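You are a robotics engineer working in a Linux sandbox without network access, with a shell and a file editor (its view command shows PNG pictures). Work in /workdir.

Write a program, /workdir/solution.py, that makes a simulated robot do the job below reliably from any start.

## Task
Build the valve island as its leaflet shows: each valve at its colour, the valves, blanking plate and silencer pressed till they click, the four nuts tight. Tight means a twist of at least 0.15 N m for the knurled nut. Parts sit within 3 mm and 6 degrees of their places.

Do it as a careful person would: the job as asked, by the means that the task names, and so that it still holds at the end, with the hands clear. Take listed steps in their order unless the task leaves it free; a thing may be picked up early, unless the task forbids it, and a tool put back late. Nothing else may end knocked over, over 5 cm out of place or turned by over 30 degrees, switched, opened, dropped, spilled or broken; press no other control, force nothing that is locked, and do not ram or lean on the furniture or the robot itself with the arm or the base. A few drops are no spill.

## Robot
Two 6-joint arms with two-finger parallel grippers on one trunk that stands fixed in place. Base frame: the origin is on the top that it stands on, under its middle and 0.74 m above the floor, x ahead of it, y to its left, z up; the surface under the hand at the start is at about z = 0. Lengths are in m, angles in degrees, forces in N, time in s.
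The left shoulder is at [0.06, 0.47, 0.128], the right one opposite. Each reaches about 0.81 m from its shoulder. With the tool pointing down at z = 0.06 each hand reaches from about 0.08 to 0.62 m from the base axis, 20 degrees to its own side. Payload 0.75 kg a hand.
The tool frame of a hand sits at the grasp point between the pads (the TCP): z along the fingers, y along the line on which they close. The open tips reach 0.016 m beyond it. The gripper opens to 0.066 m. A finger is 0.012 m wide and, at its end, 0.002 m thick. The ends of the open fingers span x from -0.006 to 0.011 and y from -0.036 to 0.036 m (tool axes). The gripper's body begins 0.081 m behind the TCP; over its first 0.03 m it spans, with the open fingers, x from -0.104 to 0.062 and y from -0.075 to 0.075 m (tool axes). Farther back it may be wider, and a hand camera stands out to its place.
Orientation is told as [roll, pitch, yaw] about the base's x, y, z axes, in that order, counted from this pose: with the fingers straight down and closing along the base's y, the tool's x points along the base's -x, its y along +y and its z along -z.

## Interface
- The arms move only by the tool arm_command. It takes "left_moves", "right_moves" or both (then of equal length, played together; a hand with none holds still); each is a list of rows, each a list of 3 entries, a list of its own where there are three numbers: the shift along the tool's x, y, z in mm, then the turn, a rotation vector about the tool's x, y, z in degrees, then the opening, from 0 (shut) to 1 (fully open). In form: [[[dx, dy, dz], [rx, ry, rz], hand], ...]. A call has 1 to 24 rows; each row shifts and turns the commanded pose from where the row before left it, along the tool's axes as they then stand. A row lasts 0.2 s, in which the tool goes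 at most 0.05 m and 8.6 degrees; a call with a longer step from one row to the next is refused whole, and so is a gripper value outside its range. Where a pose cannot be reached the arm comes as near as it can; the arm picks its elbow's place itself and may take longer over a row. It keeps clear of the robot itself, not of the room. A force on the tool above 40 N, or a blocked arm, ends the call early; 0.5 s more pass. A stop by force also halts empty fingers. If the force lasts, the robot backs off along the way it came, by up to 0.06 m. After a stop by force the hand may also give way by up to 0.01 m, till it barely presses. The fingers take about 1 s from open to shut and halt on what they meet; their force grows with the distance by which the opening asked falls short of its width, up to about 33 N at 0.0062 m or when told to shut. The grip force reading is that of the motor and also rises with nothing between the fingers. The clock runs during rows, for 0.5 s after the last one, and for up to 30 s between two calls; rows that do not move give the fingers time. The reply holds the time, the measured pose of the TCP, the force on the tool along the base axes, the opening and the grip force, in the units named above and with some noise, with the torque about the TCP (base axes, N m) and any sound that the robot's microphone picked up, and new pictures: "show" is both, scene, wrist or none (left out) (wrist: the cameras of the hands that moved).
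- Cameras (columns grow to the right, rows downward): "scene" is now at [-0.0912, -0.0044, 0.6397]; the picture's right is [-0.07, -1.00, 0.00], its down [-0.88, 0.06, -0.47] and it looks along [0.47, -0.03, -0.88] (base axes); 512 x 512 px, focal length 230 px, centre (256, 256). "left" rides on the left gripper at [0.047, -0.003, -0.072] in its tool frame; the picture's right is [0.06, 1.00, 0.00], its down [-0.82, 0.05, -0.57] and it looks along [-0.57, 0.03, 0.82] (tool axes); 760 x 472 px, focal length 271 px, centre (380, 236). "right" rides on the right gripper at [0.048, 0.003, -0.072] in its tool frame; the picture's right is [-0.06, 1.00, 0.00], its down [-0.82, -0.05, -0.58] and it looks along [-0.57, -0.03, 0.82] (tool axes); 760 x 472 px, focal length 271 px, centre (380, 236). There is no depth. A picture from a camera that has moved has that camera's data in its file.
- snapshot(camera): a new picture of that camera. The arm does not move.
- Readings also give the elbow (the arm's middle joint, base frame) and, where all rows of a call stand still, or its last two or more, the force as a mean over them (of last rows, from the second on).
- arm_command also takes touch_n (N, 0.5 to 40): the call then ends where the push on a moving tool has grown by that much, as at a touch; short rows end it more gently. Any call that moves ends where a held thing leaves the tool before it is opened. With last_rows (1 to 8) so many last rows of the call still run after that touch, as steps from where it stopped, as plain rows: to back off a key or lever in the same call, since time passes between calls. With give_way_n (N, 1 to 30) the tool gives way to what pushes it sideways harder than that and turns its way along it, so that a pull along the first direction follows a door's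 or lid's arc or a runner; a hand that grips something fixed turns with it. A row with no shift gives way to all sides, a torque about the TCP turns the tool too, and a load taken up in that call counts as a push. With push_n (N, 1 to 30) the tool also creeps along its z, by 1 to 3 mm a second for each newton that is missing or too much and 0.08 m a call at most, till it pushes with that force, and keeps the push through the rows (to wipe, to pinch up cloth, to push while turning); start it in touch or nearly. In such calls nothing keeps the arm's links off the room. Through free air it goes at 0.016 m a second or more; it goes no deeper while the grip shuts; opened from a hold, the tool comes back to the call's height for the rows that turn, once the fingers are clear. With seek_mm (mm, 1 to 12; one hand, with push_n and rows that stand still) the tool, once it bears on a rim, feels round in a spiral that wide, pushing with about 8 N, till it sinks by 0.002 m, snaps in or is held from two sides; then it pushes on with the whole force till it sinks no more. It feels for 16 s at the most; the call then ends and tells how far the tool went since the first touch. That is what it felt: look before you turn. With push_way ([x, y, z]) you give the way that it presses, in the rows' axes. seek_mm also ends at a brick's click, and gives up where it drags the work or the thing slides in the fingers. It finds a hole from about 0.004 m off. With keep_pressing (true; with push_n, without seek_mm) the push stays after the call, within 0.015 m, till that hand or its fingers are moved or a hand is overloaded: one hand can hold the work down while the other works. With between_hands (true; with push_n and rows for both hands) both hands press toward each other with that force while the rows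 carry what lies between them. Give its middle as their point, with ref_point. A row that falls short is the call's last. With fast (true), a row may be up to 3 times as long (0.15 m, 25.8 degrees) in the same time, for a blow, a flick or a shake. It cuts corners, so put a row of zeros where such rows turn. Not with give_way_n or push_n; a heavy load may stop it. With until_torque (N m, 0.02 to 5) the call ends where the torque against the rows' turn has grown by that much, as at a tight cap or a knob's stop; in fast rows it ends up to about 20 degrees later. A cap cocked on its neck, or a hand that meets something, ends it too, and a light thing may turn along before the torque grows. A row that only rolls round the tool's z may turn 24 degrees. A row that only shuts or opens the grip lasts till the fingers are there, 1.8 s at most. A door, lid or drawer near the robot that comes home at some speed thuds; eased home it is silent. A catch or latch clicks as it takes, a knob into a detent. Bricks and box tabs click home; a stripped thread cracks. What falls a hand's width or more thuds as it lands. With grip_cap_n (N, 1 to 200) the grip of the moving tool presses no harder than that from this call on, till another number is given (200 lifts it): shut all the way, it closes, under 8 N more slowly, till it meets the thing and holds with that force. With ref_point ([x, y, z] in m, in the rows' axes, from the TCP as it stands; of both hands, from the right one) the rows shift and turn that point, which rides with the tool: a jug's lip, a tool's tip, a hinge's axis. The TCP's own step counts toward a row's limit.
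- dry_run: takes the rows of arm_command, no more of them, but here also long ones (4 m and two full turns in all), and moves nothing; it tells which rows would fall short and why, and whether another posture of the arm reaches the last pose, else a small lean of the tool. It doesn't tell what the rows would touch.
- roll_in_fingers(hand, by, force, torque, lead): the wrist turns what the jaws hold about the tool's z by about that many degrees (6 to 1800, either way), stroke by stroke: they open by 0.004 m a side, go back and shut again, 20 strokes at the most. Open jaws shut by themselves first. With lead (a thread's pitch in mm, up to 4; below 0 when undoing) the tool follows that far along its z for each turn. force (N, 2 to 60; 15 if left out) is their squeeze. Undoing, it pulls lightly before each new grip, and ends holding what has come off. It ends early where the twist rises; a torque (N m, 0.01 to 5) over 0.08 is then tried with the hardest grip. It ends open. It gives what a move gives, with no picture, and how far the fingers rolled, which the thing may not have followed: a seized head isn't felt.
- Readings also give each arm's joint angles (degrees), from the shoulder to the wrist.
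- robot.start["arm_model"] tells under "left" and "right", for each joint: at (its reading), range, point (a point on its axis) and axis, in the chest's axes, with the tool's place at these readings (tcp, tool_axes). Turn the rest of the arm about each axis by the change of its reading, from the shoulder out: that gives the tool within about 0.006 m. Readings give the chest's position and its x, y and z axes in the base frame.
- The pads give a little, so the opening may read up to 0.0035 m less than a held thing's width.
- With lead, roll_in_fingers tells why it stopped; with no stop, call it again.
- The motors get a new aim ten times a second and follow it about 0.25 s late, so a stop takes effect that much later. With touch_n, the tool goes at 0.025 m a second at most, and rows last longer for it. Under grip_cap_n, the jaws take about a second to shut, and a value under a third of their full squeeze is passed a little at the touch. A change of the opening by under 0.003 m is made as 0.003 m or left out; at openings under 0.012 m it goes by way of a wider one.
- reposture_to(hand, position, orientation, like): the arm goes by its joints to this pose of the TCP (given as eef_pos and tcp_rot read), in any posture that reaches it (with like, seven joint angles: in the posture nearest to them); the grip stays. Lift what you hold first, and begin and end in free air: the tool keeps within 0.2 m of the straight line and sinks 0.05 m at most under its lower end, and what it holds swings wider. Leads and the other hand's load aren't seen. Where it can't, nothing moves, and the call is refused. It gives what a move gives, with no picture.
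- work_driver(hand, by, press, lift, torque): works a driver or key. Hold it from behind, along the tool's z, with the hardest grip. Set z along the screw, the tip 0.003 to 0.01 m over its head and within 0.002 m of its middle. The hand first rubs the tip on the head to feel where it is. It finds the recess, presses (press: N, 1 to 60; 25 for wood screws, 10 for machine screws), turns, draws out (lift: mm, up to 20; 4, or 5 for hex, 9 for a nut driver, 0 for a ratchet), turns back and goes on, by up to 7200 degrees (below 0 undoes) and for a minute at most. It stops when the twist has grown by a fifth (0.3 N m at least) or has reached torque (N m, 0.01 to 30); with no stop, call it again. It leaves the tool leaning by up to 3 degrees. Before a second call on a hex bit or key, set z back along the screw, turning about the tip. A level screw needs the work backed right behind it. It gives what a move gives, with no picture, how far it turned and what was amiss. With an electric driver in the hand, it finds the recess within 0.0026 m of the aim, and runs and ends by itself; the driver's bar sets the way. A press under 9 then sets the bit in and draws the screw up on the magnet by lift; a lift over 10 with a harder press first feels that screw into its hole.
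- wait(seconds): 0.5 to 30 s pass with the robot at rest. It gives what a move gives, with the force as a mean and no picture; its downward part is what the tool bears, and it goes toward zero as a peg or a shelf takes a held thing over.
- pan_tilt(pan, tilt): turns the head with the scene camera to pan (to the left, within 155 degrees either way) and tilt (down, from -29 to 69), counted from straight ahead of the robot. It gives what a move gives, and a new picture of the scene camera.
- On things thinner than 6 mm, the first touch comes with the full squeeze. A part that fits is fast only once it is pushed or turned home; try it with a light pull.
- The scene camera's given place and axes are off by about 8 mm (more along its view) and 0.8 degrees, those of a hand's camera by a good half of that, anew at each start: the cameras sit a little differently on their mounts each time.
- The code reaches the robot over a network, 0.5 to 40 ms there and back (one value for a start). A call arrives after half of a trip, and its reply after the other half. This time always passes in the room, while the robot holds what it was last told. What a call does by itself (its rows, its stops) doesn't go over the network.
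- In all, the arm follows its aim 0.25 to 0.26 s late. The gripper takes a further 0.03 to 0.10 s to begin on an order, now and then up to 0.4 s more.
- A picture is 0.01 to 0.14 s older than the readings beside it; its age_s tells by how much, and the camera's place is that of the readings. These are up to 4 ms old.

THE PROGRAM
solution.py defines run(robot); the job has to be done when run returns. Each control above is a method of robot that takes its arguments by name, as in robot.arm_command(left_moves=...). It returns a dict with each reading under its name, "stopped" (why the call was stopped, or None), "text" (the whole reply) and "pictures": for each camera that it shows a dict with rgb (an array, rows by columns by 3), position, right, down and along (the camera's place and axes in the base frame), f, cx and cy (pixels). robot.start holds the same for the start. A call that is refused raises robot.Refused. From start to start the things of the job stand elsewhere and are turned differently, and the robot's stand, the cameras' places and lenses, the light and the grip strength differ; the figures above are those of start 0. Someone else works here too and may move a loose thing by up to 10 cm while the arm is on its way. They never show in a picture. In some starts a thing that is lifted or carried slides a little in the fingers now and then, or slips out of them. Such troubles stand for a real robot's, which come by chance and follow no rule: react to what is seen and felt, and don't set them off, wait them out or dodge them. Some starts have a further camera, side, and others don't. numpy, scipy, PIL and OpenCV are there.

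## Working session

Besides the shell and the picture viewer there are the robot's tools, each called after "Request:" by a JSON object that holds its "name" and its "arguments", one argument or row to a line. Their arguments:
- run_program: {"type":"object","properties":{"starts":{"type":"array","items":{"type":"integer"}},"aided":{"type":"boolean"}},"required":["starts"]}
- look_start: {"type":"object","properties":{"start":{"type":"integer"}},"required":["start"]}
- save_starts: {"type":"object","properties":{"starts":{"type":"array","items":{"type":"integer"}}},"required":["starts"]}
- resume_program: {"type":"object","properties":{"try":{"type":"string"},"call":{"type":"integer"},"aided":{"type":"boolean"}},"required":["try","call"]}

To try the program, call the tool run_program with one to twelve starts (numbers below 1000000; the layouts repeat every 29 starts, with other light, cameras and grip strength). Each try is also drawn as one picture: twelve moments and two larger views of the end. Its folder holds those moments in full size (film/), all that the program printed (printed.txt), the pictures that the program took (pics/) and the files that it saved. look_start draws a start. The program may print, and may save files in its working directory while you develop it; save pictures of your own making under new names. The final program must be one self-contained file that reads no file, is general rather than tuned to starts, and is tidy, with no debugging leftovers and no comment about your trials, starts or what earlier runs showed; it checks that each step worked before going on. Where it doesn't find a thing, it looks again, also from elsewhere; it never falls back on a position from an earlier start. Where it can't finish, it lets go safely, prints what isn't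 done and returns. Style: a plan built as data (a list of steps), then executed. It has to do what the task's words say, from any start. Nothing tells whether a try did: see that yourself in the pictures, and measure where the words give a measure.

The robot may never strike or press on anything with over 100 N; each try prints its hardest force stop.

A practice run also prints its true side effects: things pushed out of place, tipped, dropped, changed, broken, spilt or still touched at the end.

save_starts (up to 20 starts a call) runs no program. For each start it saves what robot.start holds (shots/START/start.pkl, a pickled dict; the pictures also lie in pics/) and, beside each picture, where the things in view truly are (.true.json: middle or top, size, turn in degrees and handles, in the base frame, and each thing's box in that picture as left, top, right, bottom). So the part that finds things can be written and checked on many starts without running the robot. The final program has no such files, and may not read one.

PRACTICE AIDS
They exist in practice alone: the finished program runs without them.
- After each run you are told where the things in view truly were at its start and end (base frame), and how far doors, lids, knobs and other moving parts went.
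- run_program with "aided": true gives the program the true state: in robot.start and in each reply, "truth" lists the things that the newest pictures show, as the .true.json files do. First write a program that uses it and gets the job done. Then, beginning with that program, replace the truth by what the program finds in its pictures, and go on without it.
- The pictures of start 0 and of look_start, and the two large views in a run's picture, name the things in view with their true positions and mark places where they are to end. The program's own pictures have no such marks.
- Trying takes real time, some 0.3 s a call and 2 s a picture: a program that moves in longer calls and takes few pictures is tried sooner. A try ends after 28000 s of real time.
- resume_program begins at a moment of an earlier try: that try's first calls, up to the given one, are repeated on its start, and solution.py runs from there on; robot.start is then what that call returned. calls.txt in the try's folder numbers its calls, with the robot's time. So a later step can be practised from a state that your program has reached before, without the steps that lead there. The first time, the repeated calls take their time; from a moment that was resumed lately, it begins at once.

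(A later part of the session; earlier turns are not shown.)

```bash
cd /workdir && cat src/a_geometry.py src/b_shapes.py
```

```text
"""Builds the valve island.

Lengths are in mm, forces in N, and poses are 4 x 4 matrices in the base frame. The parts are found by
drawing their shapes and comparing the drawings with the pictures. The manifold doubles as the gauge on
which each arm's joint offsets and camera mount are measured before the work begins.
"""
import functools
import itertools
import math
from collections import namedtuple

import cv2
import numpy as np
from scipy.optimize import least_squares
from scipy.spatial.transform import Rotation

cv2.setNumThreads(1)


# ---------------------------------------------------------------- poses

X, Y, Z = np.eye(3)


def rotation(vector):
    """The matrix of a rotation vector in radians."""
    return cv2.Rodrigues(np.array(vector, float))[0]


def turn(axis, degrees):
    """The pose that turns about an axis through the origin."""
    return pose(axes=rotation(np.asarray(axis) * math.radians(degrees)))


def pose(place=(0, 0, 0), axes=np.eye(3)):
    matrix = np.eye(4)
    matrix[:3, :3], matrix[:3, 3] = axes, place
    return matrix


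def inverse(matrix):
    return pose(-matrix[:3, :3].T @ matrix[:3, 3], matrix[:3, :3].T)


def apply(matrix, points):
    return np.asarray(points) @ matrix[:3, :3].T + matrix[:3, 3]


def as_pose(six):
    """The pose of a shift and a rotation vector."""
    return pose(six[:3], rotation(six[3:]))


def as_six(matrix):
    return np.r_[matrix[:3, 3], Rotation.from_matrix(matrix[:3, :3]).as_rotvec()]


def norm(vectors):
    return np.linalg.norm(vectors, axis=-1)


def unit(vectors):
    return vectors / (norm(vectors)[..., None] + 1e-12)


def angle(a, b):
    """The angle between two directions, in degrees."""
    return math.degrees(math.acos(np.clip(unit(a) @ unit(b), -1, 1)))


def lattice(radius, spacing, u, v):
    """Shifts along two directions that fill a square."""
    ticks = np.arange(-(radius // spacing), radius // spacing + 1) * spacing
    return np.array([a * u + b * v for a in ticks for b in ticks])


def heading(direction):
    return math.degrees(math.atan2(direction[1], direction[0]))


# ---------------------------------------------------------------- the arms' kinematics

SHOULDER = {"left": pose([60, 470, 128]), "right": pose([60, -470, 128])}
JOINT_SIGNS = {"left": np.array([-1, 1, 1, -1, 1, -1]), "right": np.ones(6)}
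UPPER_ARM, FOREARM, HAND = np.array([59.55, 0, 300]), 300.0, 200.0
TOOL_ON_FLANGE = np.array([[0, 0, 1.0], [0, 1, 0], [-1, 0, 0]])
FINGERS_DOWN = np.diag([-1.0, 1, -1])
JOINT_LIMITS = np.radians([[-165, -95, 22, -150, 12, -170], [165, 67, 170, 150, 123, 170]])


def chain(shoulder, joints):
    """The tool's pose, and the places of the elbow and the wrist."""
    waist = rotation(Z * joints[0])
    upper = waist @ rotation(Y * joints[1])
    fore = upper @ rotation(Y * (joints[2] - math.pi / 2))
    rolled = fore @ rotation(X * joints[3])
    hand = rolled @ rotation(Y * joints[4])
    elbow = upper @ UPPER_ARM
    wrist = elbow + fore[:, 0] * FOREARM
    tool = pose(wrist + hand[:, 0] * HAND, hand @ rotation(X * joints[5]) @ TOOL_ON_FLANGE)
    return shoulder @ tool, apply(shoulder, elbow), apply(shoulder, wrist)


def forward(shoulder, joints):
    return chain(shoulder, joints)[0]


def backward(shoulder, tools):
    """The joint angles, elbow up, for one pose of the tool or an array of them; nan beyond the reach."""
    tools = inverse(shoulder) @ tools
    wrist = tools[..., :3, 3] - HAND * tools[..., :3, 2]
    upper, span = norm(UPPER_ARM), norm(wrist)
    span = np.where((span > 20) & (span < upper + FOREARM), span, np.nan)
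    crook = math.atan2(UPPER_ARM[0], UPPER_ARM[2])
    waist = np.arctan2(wrist[..., 1], wrist[..., 0])
    lift = (np.arctan2(norm(wrist[..., :2]), wrist[..., 2]) - crook
            - np.arccos((upper ** 2 + span ** 2 - FOREARM ** 2) / (2 * upper * span)))
    elbow = math.pi + crook - np.arccos((upper ** 2 + FOREARM ** 2 - span ** 2) / (2 * upper * FOREARM))
    pitch = lift + elbow - math.pi / 2
    ahead = np.stack([np.cos(waist) * np.cos(pitch), np.sin(waist) * np.cos(pitch), -np.sin(pitch)], -1)
    left = np.stack([-np.sin(waist), np.cos(waist), 0 * waist], -1)
    m = np.stack([ahead, left, np.cross(ahead, left)], -2) @ tools[..., :3, :3] @ TOOL_ON_FLANGE.T
    return np.stack([waist, lift, elbow, np.arctan2(m[..., 1, 0], -m[..., 2, 0]),
                     np.arccos(np.clip(m[..., 0, 0], -1, 1)), np.arctan2(m[..., 0, 1], m[..., 0, 2])], -1)


def slack(joints):
    """How far the joint that is nearest to its limit is from it, in degrees; below zero where it can't be."""
    room = np.minimum(joints - JOINT_LIMITS[0], JOINT_LIMITS[1] - joints).min(-1)
    return np.degrees(np.nan_to_num(room, nan=-1))


# ---------------------------------------------------------------- the shapes of the things

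# A paint is the colour of a face that looks up and that of an upright one, which mirrors the mat.
MAT = np.array([70, 112, 90], np.float32)
PAINT = {
    "black": ((42, 40, 42), (20, 27, 24)), "hole": ((10, 12, 10), (10, 12, 10)),
    "silver": ((165, 165, 165), (70, 88, 78)), "steel": ((175, 175, 172), (140, 145, 140)),
    "grey": ((130, 130, 132), (85, 95, 90)), "collar": ((85, 85, 87), (55, 62, 58)),
    "white": ((215, 212, 200), (150, 160, 145)), "brass": ((200, 155, 55), (100, 90, 25)),
    "orange": ((235, 110, 55), (170, 85, 40)), "red": ((210, 45, 38), (135, 35, 28)),
    "green": ((45, 150, 62), (22, 100, 35)), "yellow": ((235, 180, 45), (160, 130, 25)),
    "blue": ((35, 105, 210), (18, 72, 135)),
}
# Eight corners, the four lower ones first; a radius makes it an upright rod; exact: its edges are fitted.
Solid = namedtuple("Solid", "corners radius paint exact")
FACES = np.array([(0, 1, 2, 3), (4, 5, 6, 7), (0, 1, 5, 4), (1, 2, 6, 5), (2, 3, 7, 6), (3, 0, 4, 7)])
EDGES = [(4, 5), (5, 6), (6, 7), (7, 4), (0, 1), (1, 2), (2, 3), (3, 0), (0, 4), (1, 5), (2, 6), (3, 7)]


def prism(outline, z, paint, exact=True, radius=0):
    return Solid(np.array([(x, y, level) for level in z for x, y in outline], float), radius, paint, exact)


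def box(x, y, z, paint, exact=True, radius=0):
    return prism([(x[0], y[0]), (x[1], y[0]), (x[1], y[1]), (x[0], y[1])], z, paint, exact, radius)


def rod(x, y, radius, z, paint, exact=True):
    return box((x - radius, x + radius), (y - radius, y + radius), z, paint, exact, radius)


def decal(level):
    """The heights of a print on a face."""
    return level, level + 0.05


def hull(solid):
    """Sixteen points that span the solid."""
    if not solid.radius:
        return np.vstack([solid.corners] * 2)
    x, y, _ = solid.corners.mean(0)
    return np.array([(x + solid.radius * math.cos(a), y + solid.radius * math.sin(a), z)
                     for z in solid.corners[[0, 4], 2] for a in np.arange(8) * math.pi / 4])


class Shape:
    """Convex solids in a thing's own frame: they can be drawn, and give points along their edges."""

    def __init__(self, solids, spacing=2.0):
        self.solids, self.spacing = solids, spacing
        corners = np.array([s.corners for s in solids])
        self.low, self.high = corners.min(1), corners.max(1)
        self.centres = corners.mean(1)
        self.middle = (self.low.min(0) + self.high.max(0)) / 2
        self.size = self.high.max(0) - self.low.min(0)
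        faces = corners[:, FACES]
        normals = unit(np.cross(faces[:, :, 2] - faces[:, :, 0], faces[:, :, 3] - faces[:, :, 1]))
        self.normals = normals * np.sign((normals * (faces.mean(2) - self.centres[:, None])).sum(2))[..., None]
        self.levels = (self.normals * faces.mean(2)).sum(2)
        self.radii = np.array([s.radius for s in solids], float)
        self.paints = np.array([PAINT[s.paint] for s in solids], np.float32)
        self.bulky = self.high[:, 2] - self.low[:, 2] > 0.5
        self.hulls = np.array([hull(s) for s, bulky in zip(solids, self.bulky) if bulky])
        self.corners = self.hulls.reshape(-1, 3)
        rows = [row for index, s in enumerate(solids) if s.exact for row in self._edges_of(index, s)]
        self.edges = np.array(rows).reshape(-1, 7)

    def _edges_of(self, index, solid):
        if solid.radius:
            count = max(8, round(2 * math.pi * solid.radius / self.spacing))
            for z in (self.high[index, 2], self.low[index, 2])[:1 + int(self.bulky[index])]:
                for a in np.arange(count) * 2 * math.pi / count:
                    out = np.array([math.cos(a), math.sin(a), 0])
                    yield (*(np.r_[self.centres[index, :2], z] + solid.radius * out), -out[1], out[0], 0, index)
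            return
        for i, j in EDGES[:12 if self.bulky[index] else 4]:
            a, b = solid.corners[[i, j]]
            count = int(norm(b - a) / self.spacing)
            for share in np.linspace(0, 1, count + 1)[1:-1]:
                yield (*(a + (b - a) * share), *unit(b - a), index)

    def outline(self, eye):
        """Rows of point, tangent and solid along all edges, with the rods' outlines as seen from the eye."""
        rows = [self.edges]
        for index in np.flatnonzero((self.radii > 0) & self.bulky):
            toward, radius = (eye - self.centres[index])[:2], self.radii[index]
            if self.solids[index].exact and norm(toward) > 1.5 * radius:
                for sign in (-1, 1):
                    a = math.atan2(toward[1], toward[0]) + sign * math.acos(radius / norm(toward))
                    x, y = self.centres[index, :2] + radius * np.array([math.cos(a), math.sin(a)])
                    heights = np.arange(self.low[index, 2] + 1, self.high[index, 2] - 0.9, self.spacing)
                    rows += [[(x, y, z, 0, 0, 1, index)] for z in heights]
        return np.vstack(rows)

    def hit(self, eye, rays):
        """For each ray: how far along it the shape begins (inf if nowhere), the solid there and its normal."""
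        toward = (rays @ self.normals.reshape(-1, 3).T).reshape(len(rays), -1, 6).astype(np.float32)
        toward[np.abs(toward) < 1e-9] = 1e-9
        reach = (self.levels - self.normals @ eye).astype(np.float32) / toward
        entries = np.where(toward < 0, reach, -np.inf)
        face = entries.argmax(2)
        enter, leave = entries.max(2), np.where(toward > 0, reach, np.inf).min(2)
        round_ = np.flatnonzero(self.radii)
        if len(round_):
            offset = eye[:2] - self.centres[round_, :2]
            a, b = (rays[:, :2] ** 2).sum(1)[:, None] + 1e-12, rays[:, :2] @ offset.T
            root = b * b - a * ((offset ** 2).sum(1) - self.radii[round_] ** 2)
            half = np.sqrt(np.maximum(root, 0))
            near = np.where(root > 0, (-b - half) / a, np.inf)
            face[:, round_] = np.where(near > enter[:, round_], 6, face[:, round_])
            enter[:, round_] = np.maximum(enter[:, round_], near)
            leave[:, round_] = np.minimum(leave[:, round_], (-b + half) / a)
        enter[(enter >= leave) | (enter <= 0)] = np.inf
        solid = enter.argmin(1)
        every = np.arange(len(rays))
        depth, face = enter[every, solid], face[every, solid]
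        normal = self.normals[solid, face % 6]
        wall = (face == 6) & np.isfinite(depth)
        normal[wall] = unit((eye + rays[wall] * depth[wall, None] - self.centres[solid[wall]]) * [1, 1, 0])
        return depth, solid, normal

    def clearance(self, points):
        """How far each point is from the boxes round the solids."""
        gaps = np.maximum(self.low[self.bulky] - points[:, None], points[:, None] - self.high[self.bulky])
        return (norm(np.maximum(gaps, 0)) + np.minimum(gaps.max(2), 0)).min(1)


TOP = 34.0  # the manifold's top above the table
STATIONS = {"red": -110, "green": -62, "yellow": -14, "blue": 34, "black": 82}
PORT = np.array([132, 8, 49.5])
PIN_HEIGHT, STEM_Y, BODY_TOP, STEM_TOP, COIL_HEIGHT = 10.0, 14.0, 32.0, 72.0, 28.0
VALVES = [f"{paint} valve" for paint in ("red", "green", "yellow", "blue")]


def manifold_shape():
    solids = [box((-154.2, 154.2), (-41.5, 41.5), (0, TOP), "silver"),
              box((-165, -154), (-8, 8), (9, 25), "brass", False),
              rod(*PORT[:2], 9.4, (TOP, PORT[2]), "brass"), rod(*PORT[:2], 4.5, decal(PORT[2]), "hole", False)]
    for paint, x in STATIONS.items():
        solids += [box((x - 14, x + 14), (-41.5, -32.8), decal(TOP), paint),
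                   box((x - 16, x + 16), (-49, -41.5), (11, 23), "collar", False)]
        solids += [rod(x - 4, y, 3, decal(TOP), "hole") for y in (-9, 0, 9)]
        solids += [rod(x + dx, y, 3, (TOP, TOP + PIN_HEIGHT), "steel", False) for dx, y in ((0, -20), (7, 20))]
    return Shape(solids, 4.0)


def valve_shape(paint):
    return Shape([box((-14.9, 14.9), (-30, 30), (0, 11.5), "black"), box((-14.9, 14.9), (-30, 30), (11.5, 31.5), "silver"),
                  box((-15.1, 15.1), (-30.1, -19.5), (13, 30.5), paint, False),
                  box((-14, 14), (-29.7, -2.6), (31.5, 41), paint), rod(0, -16.1, 3.9, decal(41.8), "brass"),
                  rod(0, STEM_Y, 4.35, (31.5, 60), "steel"), rod(0, STEM_Y, 3.9, (60, STEM_TOP), "steel")], 1.5)


def leaflet_shape(length):
    """The leaning sheet, as strips so that the boxes round them follow it."""
    strips = [box((-210, 210), (0, 2), (low, min(low + 35, length)), "white") for low in range(0, length, 35)]
    return Shape([strip._replace(corners=apply(turn(X, -27), strip.corners)) for strip in strips], 8.0)


SHAPES = {
    "manifold": manifold_shape(),
    **{kind: valve_shape(kind.split()[0]) for kind in VALVES},
    "blanking plate": Shape([box((-14.8, 14.8), (-29.9, 29.9), (0, 19.3), "black"),
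                             prism([(-8.3, -11.8), (8.3, -11.8), (0.05, -25.3), (-0.05, -25.3)], decal(20.6), "white")], 1.5),
    "silencer": Shape([rod(0, 0, 3.7, (0.5, 14.5), "collar"), rod(0, 0, 8.8, (14.5, 21.8), "collar"),
                       rod(0, 0, 8.6, (21.8, 53.3), "white")], 1.5),
    "coil": Shape([box((-13.9, 13.9), (-13.9, 13.9), (0, COIL_HEIGHT), "black"),
                   rod(0, 0, 5.05, decal(COIL_HEIGHT), "hole"), rod(0, 0, 5.05, decal(-0.05), "hole"),
                   box((-8.3, 8.3), (13.9, 25.7), (5, 24.5), "grey"), rod(0, 19.9, 2.8, decal(25.5), "orange")], 1.5),
    "nut": Shape([rod(0, 0, 11.25, (3.5, 13.9), "brass"), rod(0, 0, 8, (0, 3.5), "brass", False),
                  rod(0, 0, 4.1, decal(14), "hole"), rod(0, 0, 4.1, decal(-0.05), "hole")], 1.0),
    "holder": Shape([box((-25, 25), (-22.4, 22.4), (0, 18), "black"), rod(0, 0, 4.6, decal(18), "hole")]),
    "leaflet": leaflet_shape(297), "leaflet's foot": leaflet_shape(70),
}
FEET = [((-15, 0), 75), ((60, 470), 130), ((60, -470), 130)]  # where the robot stands on the mat
ROUND = ("nut", "silencer")
# For each kind of loose thing, the directions in its own frame that may point up: the usual ones, the others.
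UPS = {
    **{kind: ([Z, X, -X], [Y, -Y, np.array([0, 35, -40])]) for kind in VALVES},
    "blanking plate": ([Z], [-Z, X, -X, Y, -Y]), "coil": ([Z], [-Z, X, -X, Y]),
    "silencer": ([Y], [-Z]), "nut": ([Z], [-Z, Y]), "holder": ([Z], []),
}


def resting(kind, up):
    """The pose in which the thing lies on the table with that side up and its middle over the origin."""
    shape, axis = SHAPES[kind], np.cross(up, Z)
    turned = turn(unit(axis) if norm(axis) > 1e-6 else X, angle(up, Z))
    middle = apply(turned, shape.middle)
    return pose([-middle[0], -middle[1], -apply(turned, shape.corners)[:, 2].min()]) @ turned


@functools.cache
def island_shape(mounted):
    """The manifold with the parts of these steps on it."""
    parts = [solid._replace(corners=solid.corners + step.seat) for step in mounted for solid in SHAPES[step.kind].solids]
    return Shape(SHAPES["manifold"].solids + parts, 4.0)


def fingers_shape(gap):
    """The two fingers in the tool's frame: a wedge each, and its bulky root."""
    solids = []
    for s in (-1, 1):
        y = s * gap / 2
        wedge = [(18.8, y + s * 3.8, -39.4), (-20.5, y + s * 3.5, -39.4), (-20.5, y + s * 20.5, -39.4),
                 (18.8, y + s * 20.8, -39.4), (7.3, y - s * 0.6, 15.5), (-2.8, y - s * 0.6, 15.9),
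                 (-2.8, y + s * 0.4, 15.9), (7.3, y + s * 0.4, 15.5)]
        solids += [Solid(np.array(wedge), 0, "black", True),
                   box((-30, 29), sorted((y + s * 2.5, y + s * 25)), (-70, -38), "black", False)]
    return Shape(solids, 1.5)
```

```bash
cd /workdir && cat src/c_vision.py
```

```text
# ---------------------------------------------------------------- seeing

Body = namedtuple("Body", "shape pose")
Edges = namedtuple("Edges", "points tangents change")  # in a body's own frame
Fit = namedtuple("Fit", "pose quality count sharpness")


class View:
    """A picture with its camera's pose. The fingers, if they show, hide what lies behind them."""

    def __init__(self, picture, camera, fingers=None):
        self.rgb, self.f = picture["rgb"], picture["f"]
        self.centre = np.array([picture["cx"], picture["cy"]]) - 0.5
        self.camera, self.hiding = camera, [fingers] if fingers else []

    @property
    def eye(self):
        return self.camera[:3, 3]

    def pixels(self, points):
        local = apply(inverse(self.camera), points)
        return local[..., :2] / np.maximum(local[..., 2:], 1) * self.f + self.centre

    def rays(self, pixels):
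        flat = (np.asarray(pixels, float) - self.centre) / self.f
        return np.concatenate([flat, np.ones_like(flat[..., :1])], -1) @ self.camera[:3, :3].T

    def at_height(self, pixels, z):
        rays = self.rays(pixels)
        return self.eye + rays * ((z - self.eye[2]) / np.minimum(rays[..., 2:], -1e-3))

    def shows(self, pixels, margin=2):
        return ((pixels > margin) & (pixels < np.array(self.rgb.shape[1::-1]) - 1 - margin)).all(-1)

    def cover(self, bodies, margin=0):
        """The part of the picture that the bodies take up, with a margin in pixels."""
        mask = np.zeros(self.rgb.shape[:2], np.uint8)
        for shape, where in bodies:
            for corners in apply(where, shape.hulls):
                ahead = (corners - self.eye) @ self.camera[:3, 2] > 5
                if ahead.sum() > 2:
                    outline = np.clip(self.pixels(corners[ahead]), -5000, 5000).round().astype(np.int32)
                    cv2.fillConvexPoly(mask, cv2.convexHull(outline), 1)
        return cv2.dilate(mask, np.ones((2 * margin + 1, 2 * margin + 1)))

    def covers(self, bodies, pixels, margin=0):
        return cv2.remap(self.cover(bodies, margin), pixels.astype(np.float32), None, cv2.INTER_NEAREST) > 0

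    def colours(self, pixels, blur=0.0):
        image = self.rgb.astype(np.float32)
        if blur > 0.4:
            image = cv2.GaussianBlur(image, (0, 0), blur)
        return cv2.remap(image, pixels.astype(np.float32), None, cv2.INTER_CUBIC, borderMode=cv2.BORDER_REPLICATE)


def told_camera(picture):
    axes = Rotation.from_matrix(np.array([picture["right"], picture["down"], picture["along"]]).T).as_matrix()
    return pose(np.array(picture["position"]) * 1000, axes)


def draw(bodies, eye, rays):
    """For each ray: the body that it meets first (-1 for the mat), the solid in it, and the colour there."""
    nearest = np.full(len(rays), np.inf)
    body, solid, colour = np.full(len(rays), -1), np.zeros(len(rays), int), np.tile(MAT, (len(rays), 1))
    for index, (shape, where) in enumerate(bodies):
        origin, local = apply(inverse(where), eye), rays @ where[:3, :3]
        near = np.flatnonzero(norm(np.cross(shape.middle - origin, unit(local))) < norm(shape.size) / 2)
        if len(near):
            depth, solids, normals = shape.hit(origin, local[near])
            first = depth < nearest[near]
            near, solids = near[first], solids[first]
            up = np.clip(normals[first] @ where[2, :3], 0, 1)[:, None]
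            nearest[near], body[near], solid[near] = depth[first], index, solids
            colour[near] = shape.paints[solids, 0] * up + shape.paints[solids, 1] * (1 - up)
    return body, solid, colour


def contrast(rgb):
    """Brightness and two hues, each counted from the mat's."""
    def measures(colour):
        total = colour.sum(-1) + 30
        return np.stack([np.log(total), 2.5 * (colour[..., 0] - colour[..., 1]) / total,
                         2.5 * (colour[..., 2] - colour[..., 1]) / total], -1)
    return np.clip(measures(np.maximum(rgb, 0)) - measures(MAT), -1.2, 1.2).astype(np.float32)


def mat_colour(colours):
    """The mat's colour among these: the commonest of the greenish ones."""
    share = colours[:, 1] / (colours[:, [0, 2]].mean(1) + 5)
    greenish = colours[(share > 1.08) & (share < 2.2) & (colours[:, 1] > 30)]
    return np.maximum(np.median(greenish if len(greenish) > 20 else colours, 0), 5)


def search(view, shape, poses, radius, others=(), cells=36, rim=3):
    """Slides a drawing of the shape in each pose over the table; gives (likeness, pose), the best first."""
    middle = np.mean([apply(p, shape.middle) for p in poses], 0)
    distance = norm(middle - view.eye)
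    step = max(norm(shape.size) / cells, 0.7 * distance / view.f)
    corners = np.vstack([apply(p, shape.corners) for p in poses]) - view.eye
    cast = view.eye + corners * (middle[2] - view.eye[2]) / np.minimum(corners[:, 2:], -1)
    inner, slide = min(math.ceil(np.abs(cast - middle).max() / step) + rim, 2 * cells), math.ceil(radius / step)
    ticks = np.arange(-inner - slide, inner + slide + 1) * step
    grid = middle + ticks[None, :, None] * X + ticks[:, None, None] * Y
    pixels, rays = view.pixels(grid), grid - view.eye
    zoom = step * view.f / distance
    colours = view.colours(pixels, 0.4 * zoom)
    clear = view.shows(pixels) & ~view.covers(view.hiding, pixels, 4)
    if clear.sum() < 100:
        return [(0.0, poses[0])]
    seen = contrast(colours * MAT / mat_colour(colours[clear]))
    clear &= ~view.covers(others, pixels, 1)
    seen *= clear[..., None]
    energy, results = (seen ** 2).sum(2), []
    patch = rays[slide:-slide, slide:-slide]
    for where in poses:
        body, _, colour = draw([Body(shape, where)], view.eye, patch.reshape(-1, 3))
        drawn = contrast(cv2.GaussianBlur(colour.reshape(patch.shape), (0, 0), max(0.6, 0.7 / zoom)))
        mask = cv2.dilate((body == 0).reshape(patch.shape[:2]).astype(np.float32), np.ones((2 * rim + 1,) * 2))
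        own = (drawn ** 2).sum(2)
        shown = cv2.matchTemplate(clear.astype(np.float32), own, cv2.TM_CCORR)
        around = cv2.matchTemplate(energy, mask, cv2.TM_CCORR)
        spread = np.maximum(around, 0.2 * own.sum()) * (0.7 * np.maximum(shown, 0) + 0.3 * own.sum())
        likeness = cv2.matchTemplate(seen, drawn, cv2.TM_CCORR) / np.sqrt(spread + 1e-6)
        _, best, _, (column, row) = cv2.minMaxLoc(likeness)
        results.append((best, pose([(column - slide) * step, (row - slide) * step, 0]) @ where))
    return sorted(results, key=lambda result: -result[0])


def visible_edges(view, body, others, faint=False):
    """The body's edges that show: points, tangents, and the change of colour to expect across them."""
    shape, where = body
    rows = shape.outline(apply(inverse(where), view.eye))
    pixels = view.pixels(apply(where, rows[:, :3]))
    lengthwise = view.pixels(apply(where, rows[:, :3] + rows[:, 3:6])) - pixels
    keep = view.shows(pixels, 6) & (norm(lengthwise) > 0.3 * view.f / norm(apply(where, rows[:, :3]) - view.eye))
    rows, pixels = rows[keep], pixels[keep]
    across = crosswise(view, where, Edges(rows[:, :3], rows[:, 3:6], None))
    rays = view.rays(np.vstack([pixels + offset * across for offset in (-1.2, 1.2, -3.5, 3.5)]))
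    met, solid, colour = (a.reshape(4, len(pixels), *a.shape[1:]) for a in draw([body, *others, *view.hiding], view.eye, rays))
    change = colour[1] - colour[0]
    keep = ((met[:2] == 0) & (solid[:2] == rows[:, 6])).any(0) & (met < 1).all(0)
    if not faint:
        keep &= norm(change) > 0.3 * ((colour[0] + colour[1]).mean(1) / 2 + 25)
        keep &= norm(colour[2] - colour[0]) + norm(colour[3] - colour[1]) < 0.8 * norm(change)
    return Edges(rows[keep, :3], rows[keep, 3:6], change[keep])


def trace(view, body):
    """The body's edges just where this picture shows them, so that the least slip tells in a later one."""
    edges = visible_edges(view, body, [], faint=True)
    edges = edges._replace(change=0 * edges.change)
    if not len(edges.points):
        return edges
    points, across = apply(body.pose, edges.points), crosswise(view, body.pose, edges)
    pixels, depths = view.pixels(points), (points - view.eye) @ view.camera[:3, 2:3]
    offsets, strength = nearest_edges(view, pixels, across, edges.change, 2)
    points = apply(inverse(body.pose), view.eye + depths * view.rays(pixels + offsets[:, None] * across))
    return Edges(*(column[strength > 0.2] for column in edges._replace(points=points)))


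def fit(view, body, looseness, ranges, others=(), axes=np.eye(3), traced=None):
    """Moves the body till its edges, or the traced ones, lie on the picture's; ranges: how far off to look for them.

    looseness: how far it may be off along and about the axes, in mm and degrees.
    The result holds the pose, the share of edge points that were found, their number, and
    the matrix that weighs an error of that pose in its own frame.
    """
    frame = pose(apply(body.pose, body.shape.middle), axes)
    prior = np.diag(1 / np.r_[looseness[:3], np.radians(looseness[3:])] ** 2)
    six, where = np.zeros(6), body.pose
    for reach in ranges:
        edges = traced or visible_edges(view, Body(body.shape, where), others)
        if len(edges.points) < 12:
            return Fit(body.pose, 0.0, 0, np.zeros((6, 6)))
        pixels, across = view.pixels(apply(where, edges.points)), crosswise(view, where, edges)
        offsets, strength = nearest_edges(view, pixels, across, edges.change, reach)
        targets, points = pixels + offsets[:, None] * across, apply(inverse(frame) @ body.pose, edges.points)

        def misses(values):
            return ((view.pixels(apply(frame @ as_pose(values), points)) - targets) * across).sum(1)

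        for width in np.array([1.0, 0.5, 0.25, 0.2]) * reach:
            miss = misses(six)
            slopes = np.array([(misses(six + nudge) - miss) * 1e4 for nudge in np.eye(6) * 1e-4]).T
            weights = strength / (1 + (miss / width) ** 2) ** 2
            normal = slopes.T @ (slopes * weights[:, None])
            six = six - np.linalg.solve(normal + prior, slopes.T @ (weights * miss) + prior @ six)
        where = frame @ as_pose(six) @ inverse(frame) @ body.pose
    found = (np.abs(misses(six)) < 1.0) & (strength > (0.12 if traced else 0.25))
    carry = np.array([as_six(inverse(frame) @ where @ as_pose(nudge) @ inverse(where) @ frame) * 1e4
                      for nudge in np.eye(6) * 1e-4]).T
    return Fit(where, found.mean(), int(found.sum()), carry.T @ normal @ carry)


def sweep(view, where, edges, frame, shifts, axis, turns):
    """The pose, after one of these shifts and turns in the frame, at which the edges lie best on the picture's."""
    edges = Edges(*(column[::2] for column in edges))
    if len(edges.points) < 6:
        return where
    across = 1.5 * crosswise(view, where, edges)
    turned = np.array([frame @ turn(axis, degrees) @ inverse(frame) @ where for degrees in turns])
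    shifts = np.asarray(shifts) @ frame[:3, :3].T
    pixels = view.pixels(np.array([apply(each, edges.points) for each in turned])[:, None] + shifts[:, None])
    before, after = (view.colours((pixels + side * across).reshape(-1, len(across), 2), 1.2) for side in (-1, 1))
    rise = after - before
    clarity = np.minimum(norm(rise) / ((before + after).mean(2) / 2 + 25), 0.5) * ((rise * edges.change).sum(2) >= 0)
    best_turn, best_shift = divmod(clarity.sum(1).argmax(), len(shifts))
    return pose(shifts[best_shift]) @ turned[best_turn]


def crosswise(view, where, edges):
    """The directions in the picture that cross the edges of a body in that pose."""
    here, ahead = (view.pixels(apply(where, edges.points + share * edges.tangents)) for share in (0, 0.1))
    return unit(ahead - here) @ np.array([[0, 1], [-1, 0]])


def nearest_edges(view, pixels, across, change, reach):
    """How far across from each pixel the picture changes colour in the way expected, and how clearly."""
    steps = np.arange(-reach - 1.5, reach + 1.6, 0.5)
    colours = view.colours(pixels[:, None] + steps[None, :, None] * across[:, None], 0.7 if reach < 6 else 1.0)
    rise = colours[:, 4:] - colours[:, :-4]
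    level = (colours[:, 4:] + colours[:, :-4]).mean(2) / 2 + 25
    size = norm(rise) * ((rise * change[:, None]).sum(2) >= 0)
    offsets = steps[3:-3]
    peak = (size[:, 1:-1] >= size[:, :-2]) & (size[:, 1:-1] > size[:, 2:])
    clarity = np.minimum(size / level, 0.5)[:, 1:-1] * 2 * peak
    best = (clarity * np.exp(-0.5 * (offsets / (0.7 * reach)) ** 2)).argmax(1)
    every = np.arange(len(pixels))
    before, top, after = size[every, best], size[every, best + 1], size[every, best + 2]
    fine = np.clip(0.25 * (after - before) / np.maximum(2 * top - before - after, 1e-3), -0.25, 0.25)
    return offsets[best] + fine, clarity[every, best]


def patches(view, known, reach):
    """Places on the mat, within reach of the camera, where it shows something other than the known bodies."""
    grid = np.stack([*np.meshgrid(np.arange(-40, 640, 2.0), np.arange(-660, 660, 2.0)), np.full((660, 340), 10.0)], -1)
    pixels = view.pixels(grid)
    usable = (view.shows(pixels) & (norm(grid - view.eye) < reach) & ((grid - view.eye) @ view.camera[:3, 2] > 10)
              & ~view.covers(list(known) + view.hiding, pixels, round(8 * view.f / view.eye[2])))
    for foot, radius in FEET:
        usable &= norm(grid[..., :2] - foot) > radius
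    if usable.sum() < 500:
        return []
    colours = np.clip(view.colours(pixels, 0.7), 0, 255)
    mat = mat_colour(colours[usable])
    green = opened(usable & (norm(contrast(colours * MAT / mat)[..., 1:]) < 0.17), 9)
    if not green.any():
        return []
    usable &= cv2.fillConvexPoly(np.zeros_like(green), cv2.convexHull(cv2.findNonZero(green)), 1) > 0
    filled = np.where(usable[..., None], colours, mat)
    around = cv2.medianBlur(filled.astype(np.uint8), 75) + np.float32(1)
    odd = usable & (norm(contrast(filled * MAT / around) * [0.45, 1, 1]) > 0.24)
    odd = opened(cv2.morphologyEx(odd.astype(np.uint8), cv2.MORPH_CLOSE, np.ones((5, 5))), 5)
    count, labels, stats, _ = cv2.connectedComponentsWithStats(odd)
    depth = cv2.distanceTransform(odd, cv2.DIST_L2, 3)
    return [grid.reshape(-1, 3)[(depth * (labels == label)).argmax()] * [1, 1, 0]
            for label in sorted(range(1, count), key=lambda label: -stats[label, 4]) if stats[label, 4] > 50]


def opened(mask, width):
    """The mask without what is narrower than that."""
    return cv2.morphologyEx(mask.astype(np.uint8), cv2.MORPH_OPEN, np.ones((width, width)))


def visibility(view, body, others):
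    """The share of the body that the picture shows."""
    corners = body.shape.corners
    points = apply(body.pose, corners + 0.1 * (np.repeat(body.shape.hulls.mean(1), 16, 0) - corners))
    first = draw([body, *others, *view.hiding], view.eye, points - view.eye)[0]
    return np.mean(view.shows(view.pixels(points)) & ((points - view.eye) @ view.camera[:3, 2] > 10) & (first == 0))


Match = namedtuple("Match", "likeness kind pose")


def recognise(view, place, kinds, others, unusual=False, radius=32):
    """The kinds and resting poses that are most like what the picture shows near the place, the best first."""
    rough = []
    for kind in kinds:
        for up in UPS[kind][0] + UPS[kind][1] * unusual:
            yaws = [0] if kind in ROUND and abs(up[2]) == 1 else range(0, 360, 30)
            poses = [pose(place) @ turn(Z, yaw) @ resting(kind, up) for yaw in yaws]
            rough += [Match(likeness, kind, where)
                      for likeness, where in search(view, SHAPES[kind], poses, radius, others, cells=22)[:2]]
    fine = []
    for _, kind, where in sorted(rough, key=lambda match: -match.likeness)[:5]:
        about = pose(apply(where, SHAPES[kind].middle))
        poses = [about @ turn(Z, yaw) @ inverse(about) @ where for yaw in range(-15, 16, 5)]
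        likeness, where = search(view, SHAPES[kind], poses, 8, others, cells=44, rim=5)[0]
        fine.append(Match(likeness, kind, where))
    return sorted(fine, key=lambda match: -match.likeness)
```

```bash
cd /workdir && cat src/d_arm.py src/e_room.py
```

```text
# ---------------------------------------------------------------- one arm

FULL_GAP = 66.0
NEAR_ENOUGH = np.radians([0.03, 0.1, 0.07, 0.1, 0.1, 0.15])


class Trouble(Exception):
    """A step went otherwise than meant; it is looked at again and repeated."""


def lag(joints, way):
    """How far weight and friction keep each joint from its aim after a move that way (1, -1, or 0 for midway)."""
    out = norm(chain(pose(), joints)[2][:2]) / 100 - 4
    middle, play = np.array([[0, -0.87 - 0.29 * out, -0.43, 0, 0, 0], [0.09, 0.64 + 0.15 * out, 0.36, 0.15, 0.14, 0.1]])
    return np.radians(middle + way * play)


class Arm:
    """Speaks in true poses: the readings are corrected by the joints' offsets and the camera's true mount."""

    def __init__(self, robot, side):
        self.robot, self.side = robot, side
        self.shoulder, self.offsets, self.opening = SHOULDER[side], np.zeros(6), FULL_GAP
        self.clicks = 0
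        self.note(robot.start)
        self.told_mount = inverse(self.tool) @ told_camera(robot.start["pictures"][side])
        self.mount = self.told_mount
        self.relax()

    def note(self, reply):
        def reading(name):
            return np.array(reply[f"{self.side}_{name}"], float)

        axes = Rotation.from_euler("xyz", reading("tcp_rot"), degrees=True).as_matrix() @ FINGERS_DOWN
        coarse = np.radians(np.delete(reading("joint angles"), 2)) * JOINT_SIGNS[self.side]
        fine = backward(SHOULDER[self.side], pose(reading("eef_pos") * 1000, axes))
        self.read = fine if np.abs(fine - coarse).max() < 0.1 else coarse
        self.gap, self.twist = float(reading("finger_gap")) * 1000, -reading("moment") @ axes[:, 2]
        self.clicks += "snap" in reply["text"]
        hear(reply, self)
        return reply

    @property
    def joints(self):
        return self.read + self.offsets

    @property
    def tool(self):
        return forward(self.shoulder, self.joints)

    def reach(self, tool):
        """The true joint angles for a pose of the tool, or None if the arm can't take it."""
        joints = backward(self.shoulder, tool)
        return joints if slack(joints) > 0 else None

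    def raised(self, joints, height):
        """These joint angles with the tool higher: straight up if it can be, else by the shoulder alone."""
        tool = forward(self.shoulder, joints)
        lifted = self.reach(pose(Z * height) @ tool)
        tipped = joints - np.eye(6)[1] * height / max(norm((tool - self.shoulder)[:3, 3]), 250)
        return tipped if lifted is None or np.abs(lifted - joints).max() > 1 else lifted

    def command(self, aim):
        """Aims the motors at these readings, which lie close to the present ones."""
        tool = forward(SHOULDER[self.side], aim)
        turns = Rotation.from_matrix(tool[:3, :3] @ FINGERS_DOWN).as_euler("xyz", degrees=True)
        like = np.insert(np.degrees(aim) * JOINT_SIGNS[self.side], 2, 0)
        try:
            reply = self.robot.reposture_to(hand=self.side, position=(tool[:3, 3] / 1000).tolist(),
                                            orientation=turns.tolist(), like=like.tolist())
        except self.robot.Refused as refusal:
            log("refused", refusal)
            reply = self.send([self.row(aim)] * 1)
        self.aim = aim
        return self.note(reply)

    def relax(self):
        """Stays where it is and stops pressing."""
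        self.way = np.zeros(6)
        return self.command(self.read + lag(self.read, 0))

    def send(self, rows, **options):
        return self.note(self.robot.arm_command(**{f"{self.side}_moves": rows}, **options))

    def row(self, aim):
        """The row that takes the commanded pose on to these joint readings."""
        step = as_six(inverse(forward(self.shoulder, self.aim)) @ forward(self.shoulder, aim))
        self.aim = aim
        return [step[:3].tolist(), np.degrees(step[3:]).tolist(), self.opening / FULL_GAP]

    def aim_for(self, joints, last):
        """The aim that takes the joints from the last true angles to these."""
        moves = np.abs(joints - last) > NEAR_ENOUGH
        self.way = np.where(moves, np.sign(joints - last), self.way)
        return np.where(moves, joints, last) - self.offsets + lag(joints, self.way)

    def follow(self, path, stride=30.0, **options):
        """Goes through true joint angles; gives the last reply."""
        rows = []
        for last, joints in zip([self.joints, *path], path):
            rows += [self.row(aim) for aim in steps(self.aim, self.aim_for(joints, last), stride)]
        rows.append(self.row(self.aim))
        for first in range(0, len(rows), 24):
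            reply = self.send(rows[first:first + 24], **options)
            if reply["stopped"]:
                self.relax()
                break
        return reply

    def line(self, goal, spacing=15.0):
        """Joint angles along the straight way to a pose of the tool, as far as the arm can take them."""
        start = self.tool
        six = as_six(inverse(start) @ goal)
        count = max(1, math.ceil(norm(six[:3]) / spacing))
        path = [self.reach(start @ as_pose(six * (index + 1) / count)) for index in range(count)]
        return [joints for joints in path if joints is not None]

    def nudge(self, goal):
        """A short move to a pose of the tool."""
        joints = backward(self.shoulder, goal)
        if slack(joints) < -3:
            raise Trouble(f"the {self.side} arm is at the end of its reach")
        return self.command(self.aim_for(joints, self.joints))

    def settle(self, goal, within, run_up=0.0, tries=6):
        """Corrects the tool's place till it is that near the goal; with a run-up it comes from above each time."""
        trim = np.zeros(3)
        for attempt in range(tries):
            if run_up and attempt:
                self.nudge(pose(trim + Z * run_up) @ goal)
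            self.nudge(pose(trim) @ goal)
            miss = (self.tool - goal)[:3, 3]
            log("      miss", miss)
            if norm(miss * [1, 1, 0.5]) < within:
                return True
            trim = np.clip(trim - 0.5 * miss, -4, 4)
        return False

    def grip(self, opening, **options):
        self.opening = min(opening, FULL_GAP)
        return self.send([self.row(self.aim)] * 3, **options)

    def push(self, force, seconds, **options):
        """Presses straight down with that force, then stops pressing."""
        way = (-Z @ self.tool[:3, :3]).tolist()
        reply = self.send([self.row(self.aim)] * round(5 * seconds), push_n=force, push_way=way, **options)
        say("   push", reply, self)
        self.relax()

    def roll(self, degrees, **options):
        """Turns the last joint alone."""
        count = max(1, math.ceil(abs(degrees) / 23))
        self.aim = self.aim + np.eye(6)[5] * math.radians(degrees)
        return self.send([[[0, 0, 0], [0, 0, degrees / count], self.opening / FULL_GAP]] * count, **options)

    def photograph(self):
        return self.robot.snapshot(camera=self.side)["pictures"][self.side]

    def view(self):
        return View(self.photograph(), self.tool @ self.mount, Body(fingers_shape(self.gap), self.tool))


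def steps(start, end, stride):
    """Joint angles from after the start to the end, at most a stride and 6 degrees of the tool apart."""
    tools = [forward(pose(), start + (end - start) * share) for share in np.linspace(0, 1, 9)]
    moves = np.array([as_six(inverse(a) @ b) for a, b in zip(tools, tools[1:])])
    count = max(1, math.ceil(8 * max(norm(moves[:, :3]).max() / stride, norm(moves[:, 3:]).max() / math.radians(6))))
    return [start + (end - start) * (index + 1) / count for index in range(count)]


Sighting = namedtuple("Sighting", "arm read seen sharpness")


def calibrate(arms, sightings, manifold):
    """Sets the arms' offsets, mounts and shoulders so that all sightings of the manifold agree on where it stands.

    Gives that pose, and how badly each sighting misses it, in units of its own uncertainty.
    """
    top = pose(Z * TOP)
    carry = np.eye(6)
    carry[:3, 3:] = TOP * np.cross(Z, np.eye(3))
    floor = np.diag(np.r_[0.2, 0.2, 0.3, np.radians([1.0, 0.25, 0.1])] ** 2)
    scatters = [carry @ np.linalg.inv(s.sharpness + 1e-4 * np.eye(6)) @ carry.T + floor for s in sightings]
    weights = [np.linalg.cholesky(np.linalg.inv(scatter)).T for scatter in scatters]
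    spread = np.r_[np.radians([1.5, 0.12, 0.4, 4, 1.5, 2.5]), 3, 3, 4, np.radians([0.5] * 3), 1.5, 3, 0.3, 0.007, 0.007]

    def adopt(values):
        for arm, own in zip(arms, values[3:].reshape(-1, len(spread)) * spread):
            arm.offsets, arm.mount = own[:6], arm.told_mount @ as_pose(own[6:12])
            arm.shoulder = SHOULDER[arm.side] @ as_pose(np.r_[own[12:], 0])
        return manifold @ as_pose([values[0], values[1], 0, 0, 0, values[2] / 100])

    def misses(values):
        where = adopt(values) @ top
        cameras = [forward(s.arm.shoulder, s.read + s.arm.offsets) @ s.arm.mount for s in sightings]
        return np.concatenate([w @ as_six(inverse(camera @ s.seen @ top) @ where)
                               for w, camera, s in zip(weights, cameras, sightings)] + [values[3:], values[:3] / 50])

    result = least_squares(misses, np.zeros(3 + len(spread) * len(arms)), loss="soft_l1", f_scale=2, max_nfev=30)
    return adopt(result.x), norm(result.fun[:6 * len(sightings)].reshape(-1, 6))


# ---------------------------------------------------------------- keeping clear of things

FIXTURES = Shape([box((-125, 10), (-28, 28), (0, 700), "black"), rod(-20, 0, 50, (0, 25), "grey"),
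                  *(box((-150, 160), (y - 100, y + 100), (0, 60), "black") for y in (-470, 470)),
                  *(rod(60, y, 75, (0, 170), "black") for y in (-470, 470)),
                  box((630, 800), (-800, 800), (0, 90), "grey"), box((730, 800), (-800, 800), (0, 800), "white")])


@functools.cache
def hand_balls(gap):
    """Rows of x, y, z and radius in the tool's frame that cover the hand."""
    rows = [(x, y, -100, 22) for x in (-15, 15) for y in (-56, -28, 0, 28, 56)]
    rows += [(47, 0, -80, 18), (-80, 0, -108, 30), (-50, 0, -110, 20)]
    rows += [(0, 0, z, 48) for z in (-145, -180, -215)]
    for s in (-1, 1):
        rows += [(x, s * (gap / 2 + 14), z, 16) for x in (-15, 15) for z in (-50, -70)]
        for z in (15.5, 9, 1, -8, -18, -28, -38):
            up = (15.7 - z) / 55
            rows += [(x, s * (gap / 2 + y), z, 0) for x in np.linspace(-3 - 17.5 * up, 7.5 + 11.5 * up, 3)
                     for y in (4 * up, 2 + 19 * up)]
    return np.array(rows)


def arm_balls(arm, joints, gap, held=None):
    """The same in the base frame, with the forearm and with a body that rides in the tool's frame."""
    tool, elbow, wrist = chain(arm.shoulder, joints)
    own = hand_balls(round(gap))
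    if held:
        own = np.vstack([own, np.c_[apply(held.pose, held.shape.corners), np.zeros(len(held.shape.corners))]])
    forearm = np.c_[np.linspace(elbow, wrist, 6), np.full(6, 42)]
    return np.vstack([np.c_[apply(tool, own[:, :3]), own[:, 3]], forearm])


def clearance(balls, bodies, table=0.0):
    """The least distance from the balls to the bodies and to the table, which counts as that much lower."""
    centres, radii = balls[:, :3], balls[:, 3]
    least = (centres[:, 2] - radii).min() + table
    for shape, where in bodies:
        local = (centres - where[:3, 3]) @ where[:3, :3]
        near = norm(np.maximum(np.abs(local - shape.middle) - shape.size / 2, 0)) - radii < least
        if near.any():
            least = min(least, (shape.clearance(local[near]) - radii[near]).min())
    return least


def route(arm, goal, bodies, held=None, margin=20.0):
    """Joint angles to pass through on the way to the goal, the way as low and short as is clear; else None."""
    def room(path):
        return clearance(np.vstack([arm_balls(arm, joints, arm.opening, held) for joints in path]), bodies)

    def leg_is_clear(a, b):
        path = steps(a, b, 12.0)
        ends = min(room([a]), room([b]))
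        return room(path) >= min(margin, 0.8 * ends, ends - 1)

    def drawn_in(joints, height):
        out = rotation(Z * joints[0])
        inner = backward(arm.shoulder, arm.shoulder @ pose(out @ [280, 0, height - 128], out @ FINGERS_DOWN))
        return np.r_[inner[:5], joints[5]]

    start = arm.joints
    ways = [[]] + [[arm.raised(start, height), arm.raised(goal, height)] for height in (40, 80, 130)]
    ways += [[arm.raised(start, height), drawn_in(start, level), drawn_in(goal, level), arm.raised(goal, height)]
             for level in (200, 290) for height in (50, 0, 110)]
    for way in ways:
        path = [start, *way, goal]
        if all(room([joints]) >= min(margin, room([start]), room([goal])) for joints in way) \
                and all(leg_is_clear(a, b) for a, b in zip(path, path[1:])):
            return path[1:]
    return None


def tool_axes(yaw, lean=0.0, toward=0.0):
    """Fingers down and turned by yaw, then leant so that they point toward that heading."""
    return (turn(Z, toward) @ turn(Y, -lean) @ turn(Z, yaw - toward))[:3, :3] @ FINGERS_DOWN


def viewing(point, axes, distance):
    """The pose of the tool whose camera sees the point from that far, ahead of the fingers."""
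    return pose(point - axes @ (np.array([47, 0, -72]) + distance * unit(np.array([-0.2, 0, 1]))), axes)
```

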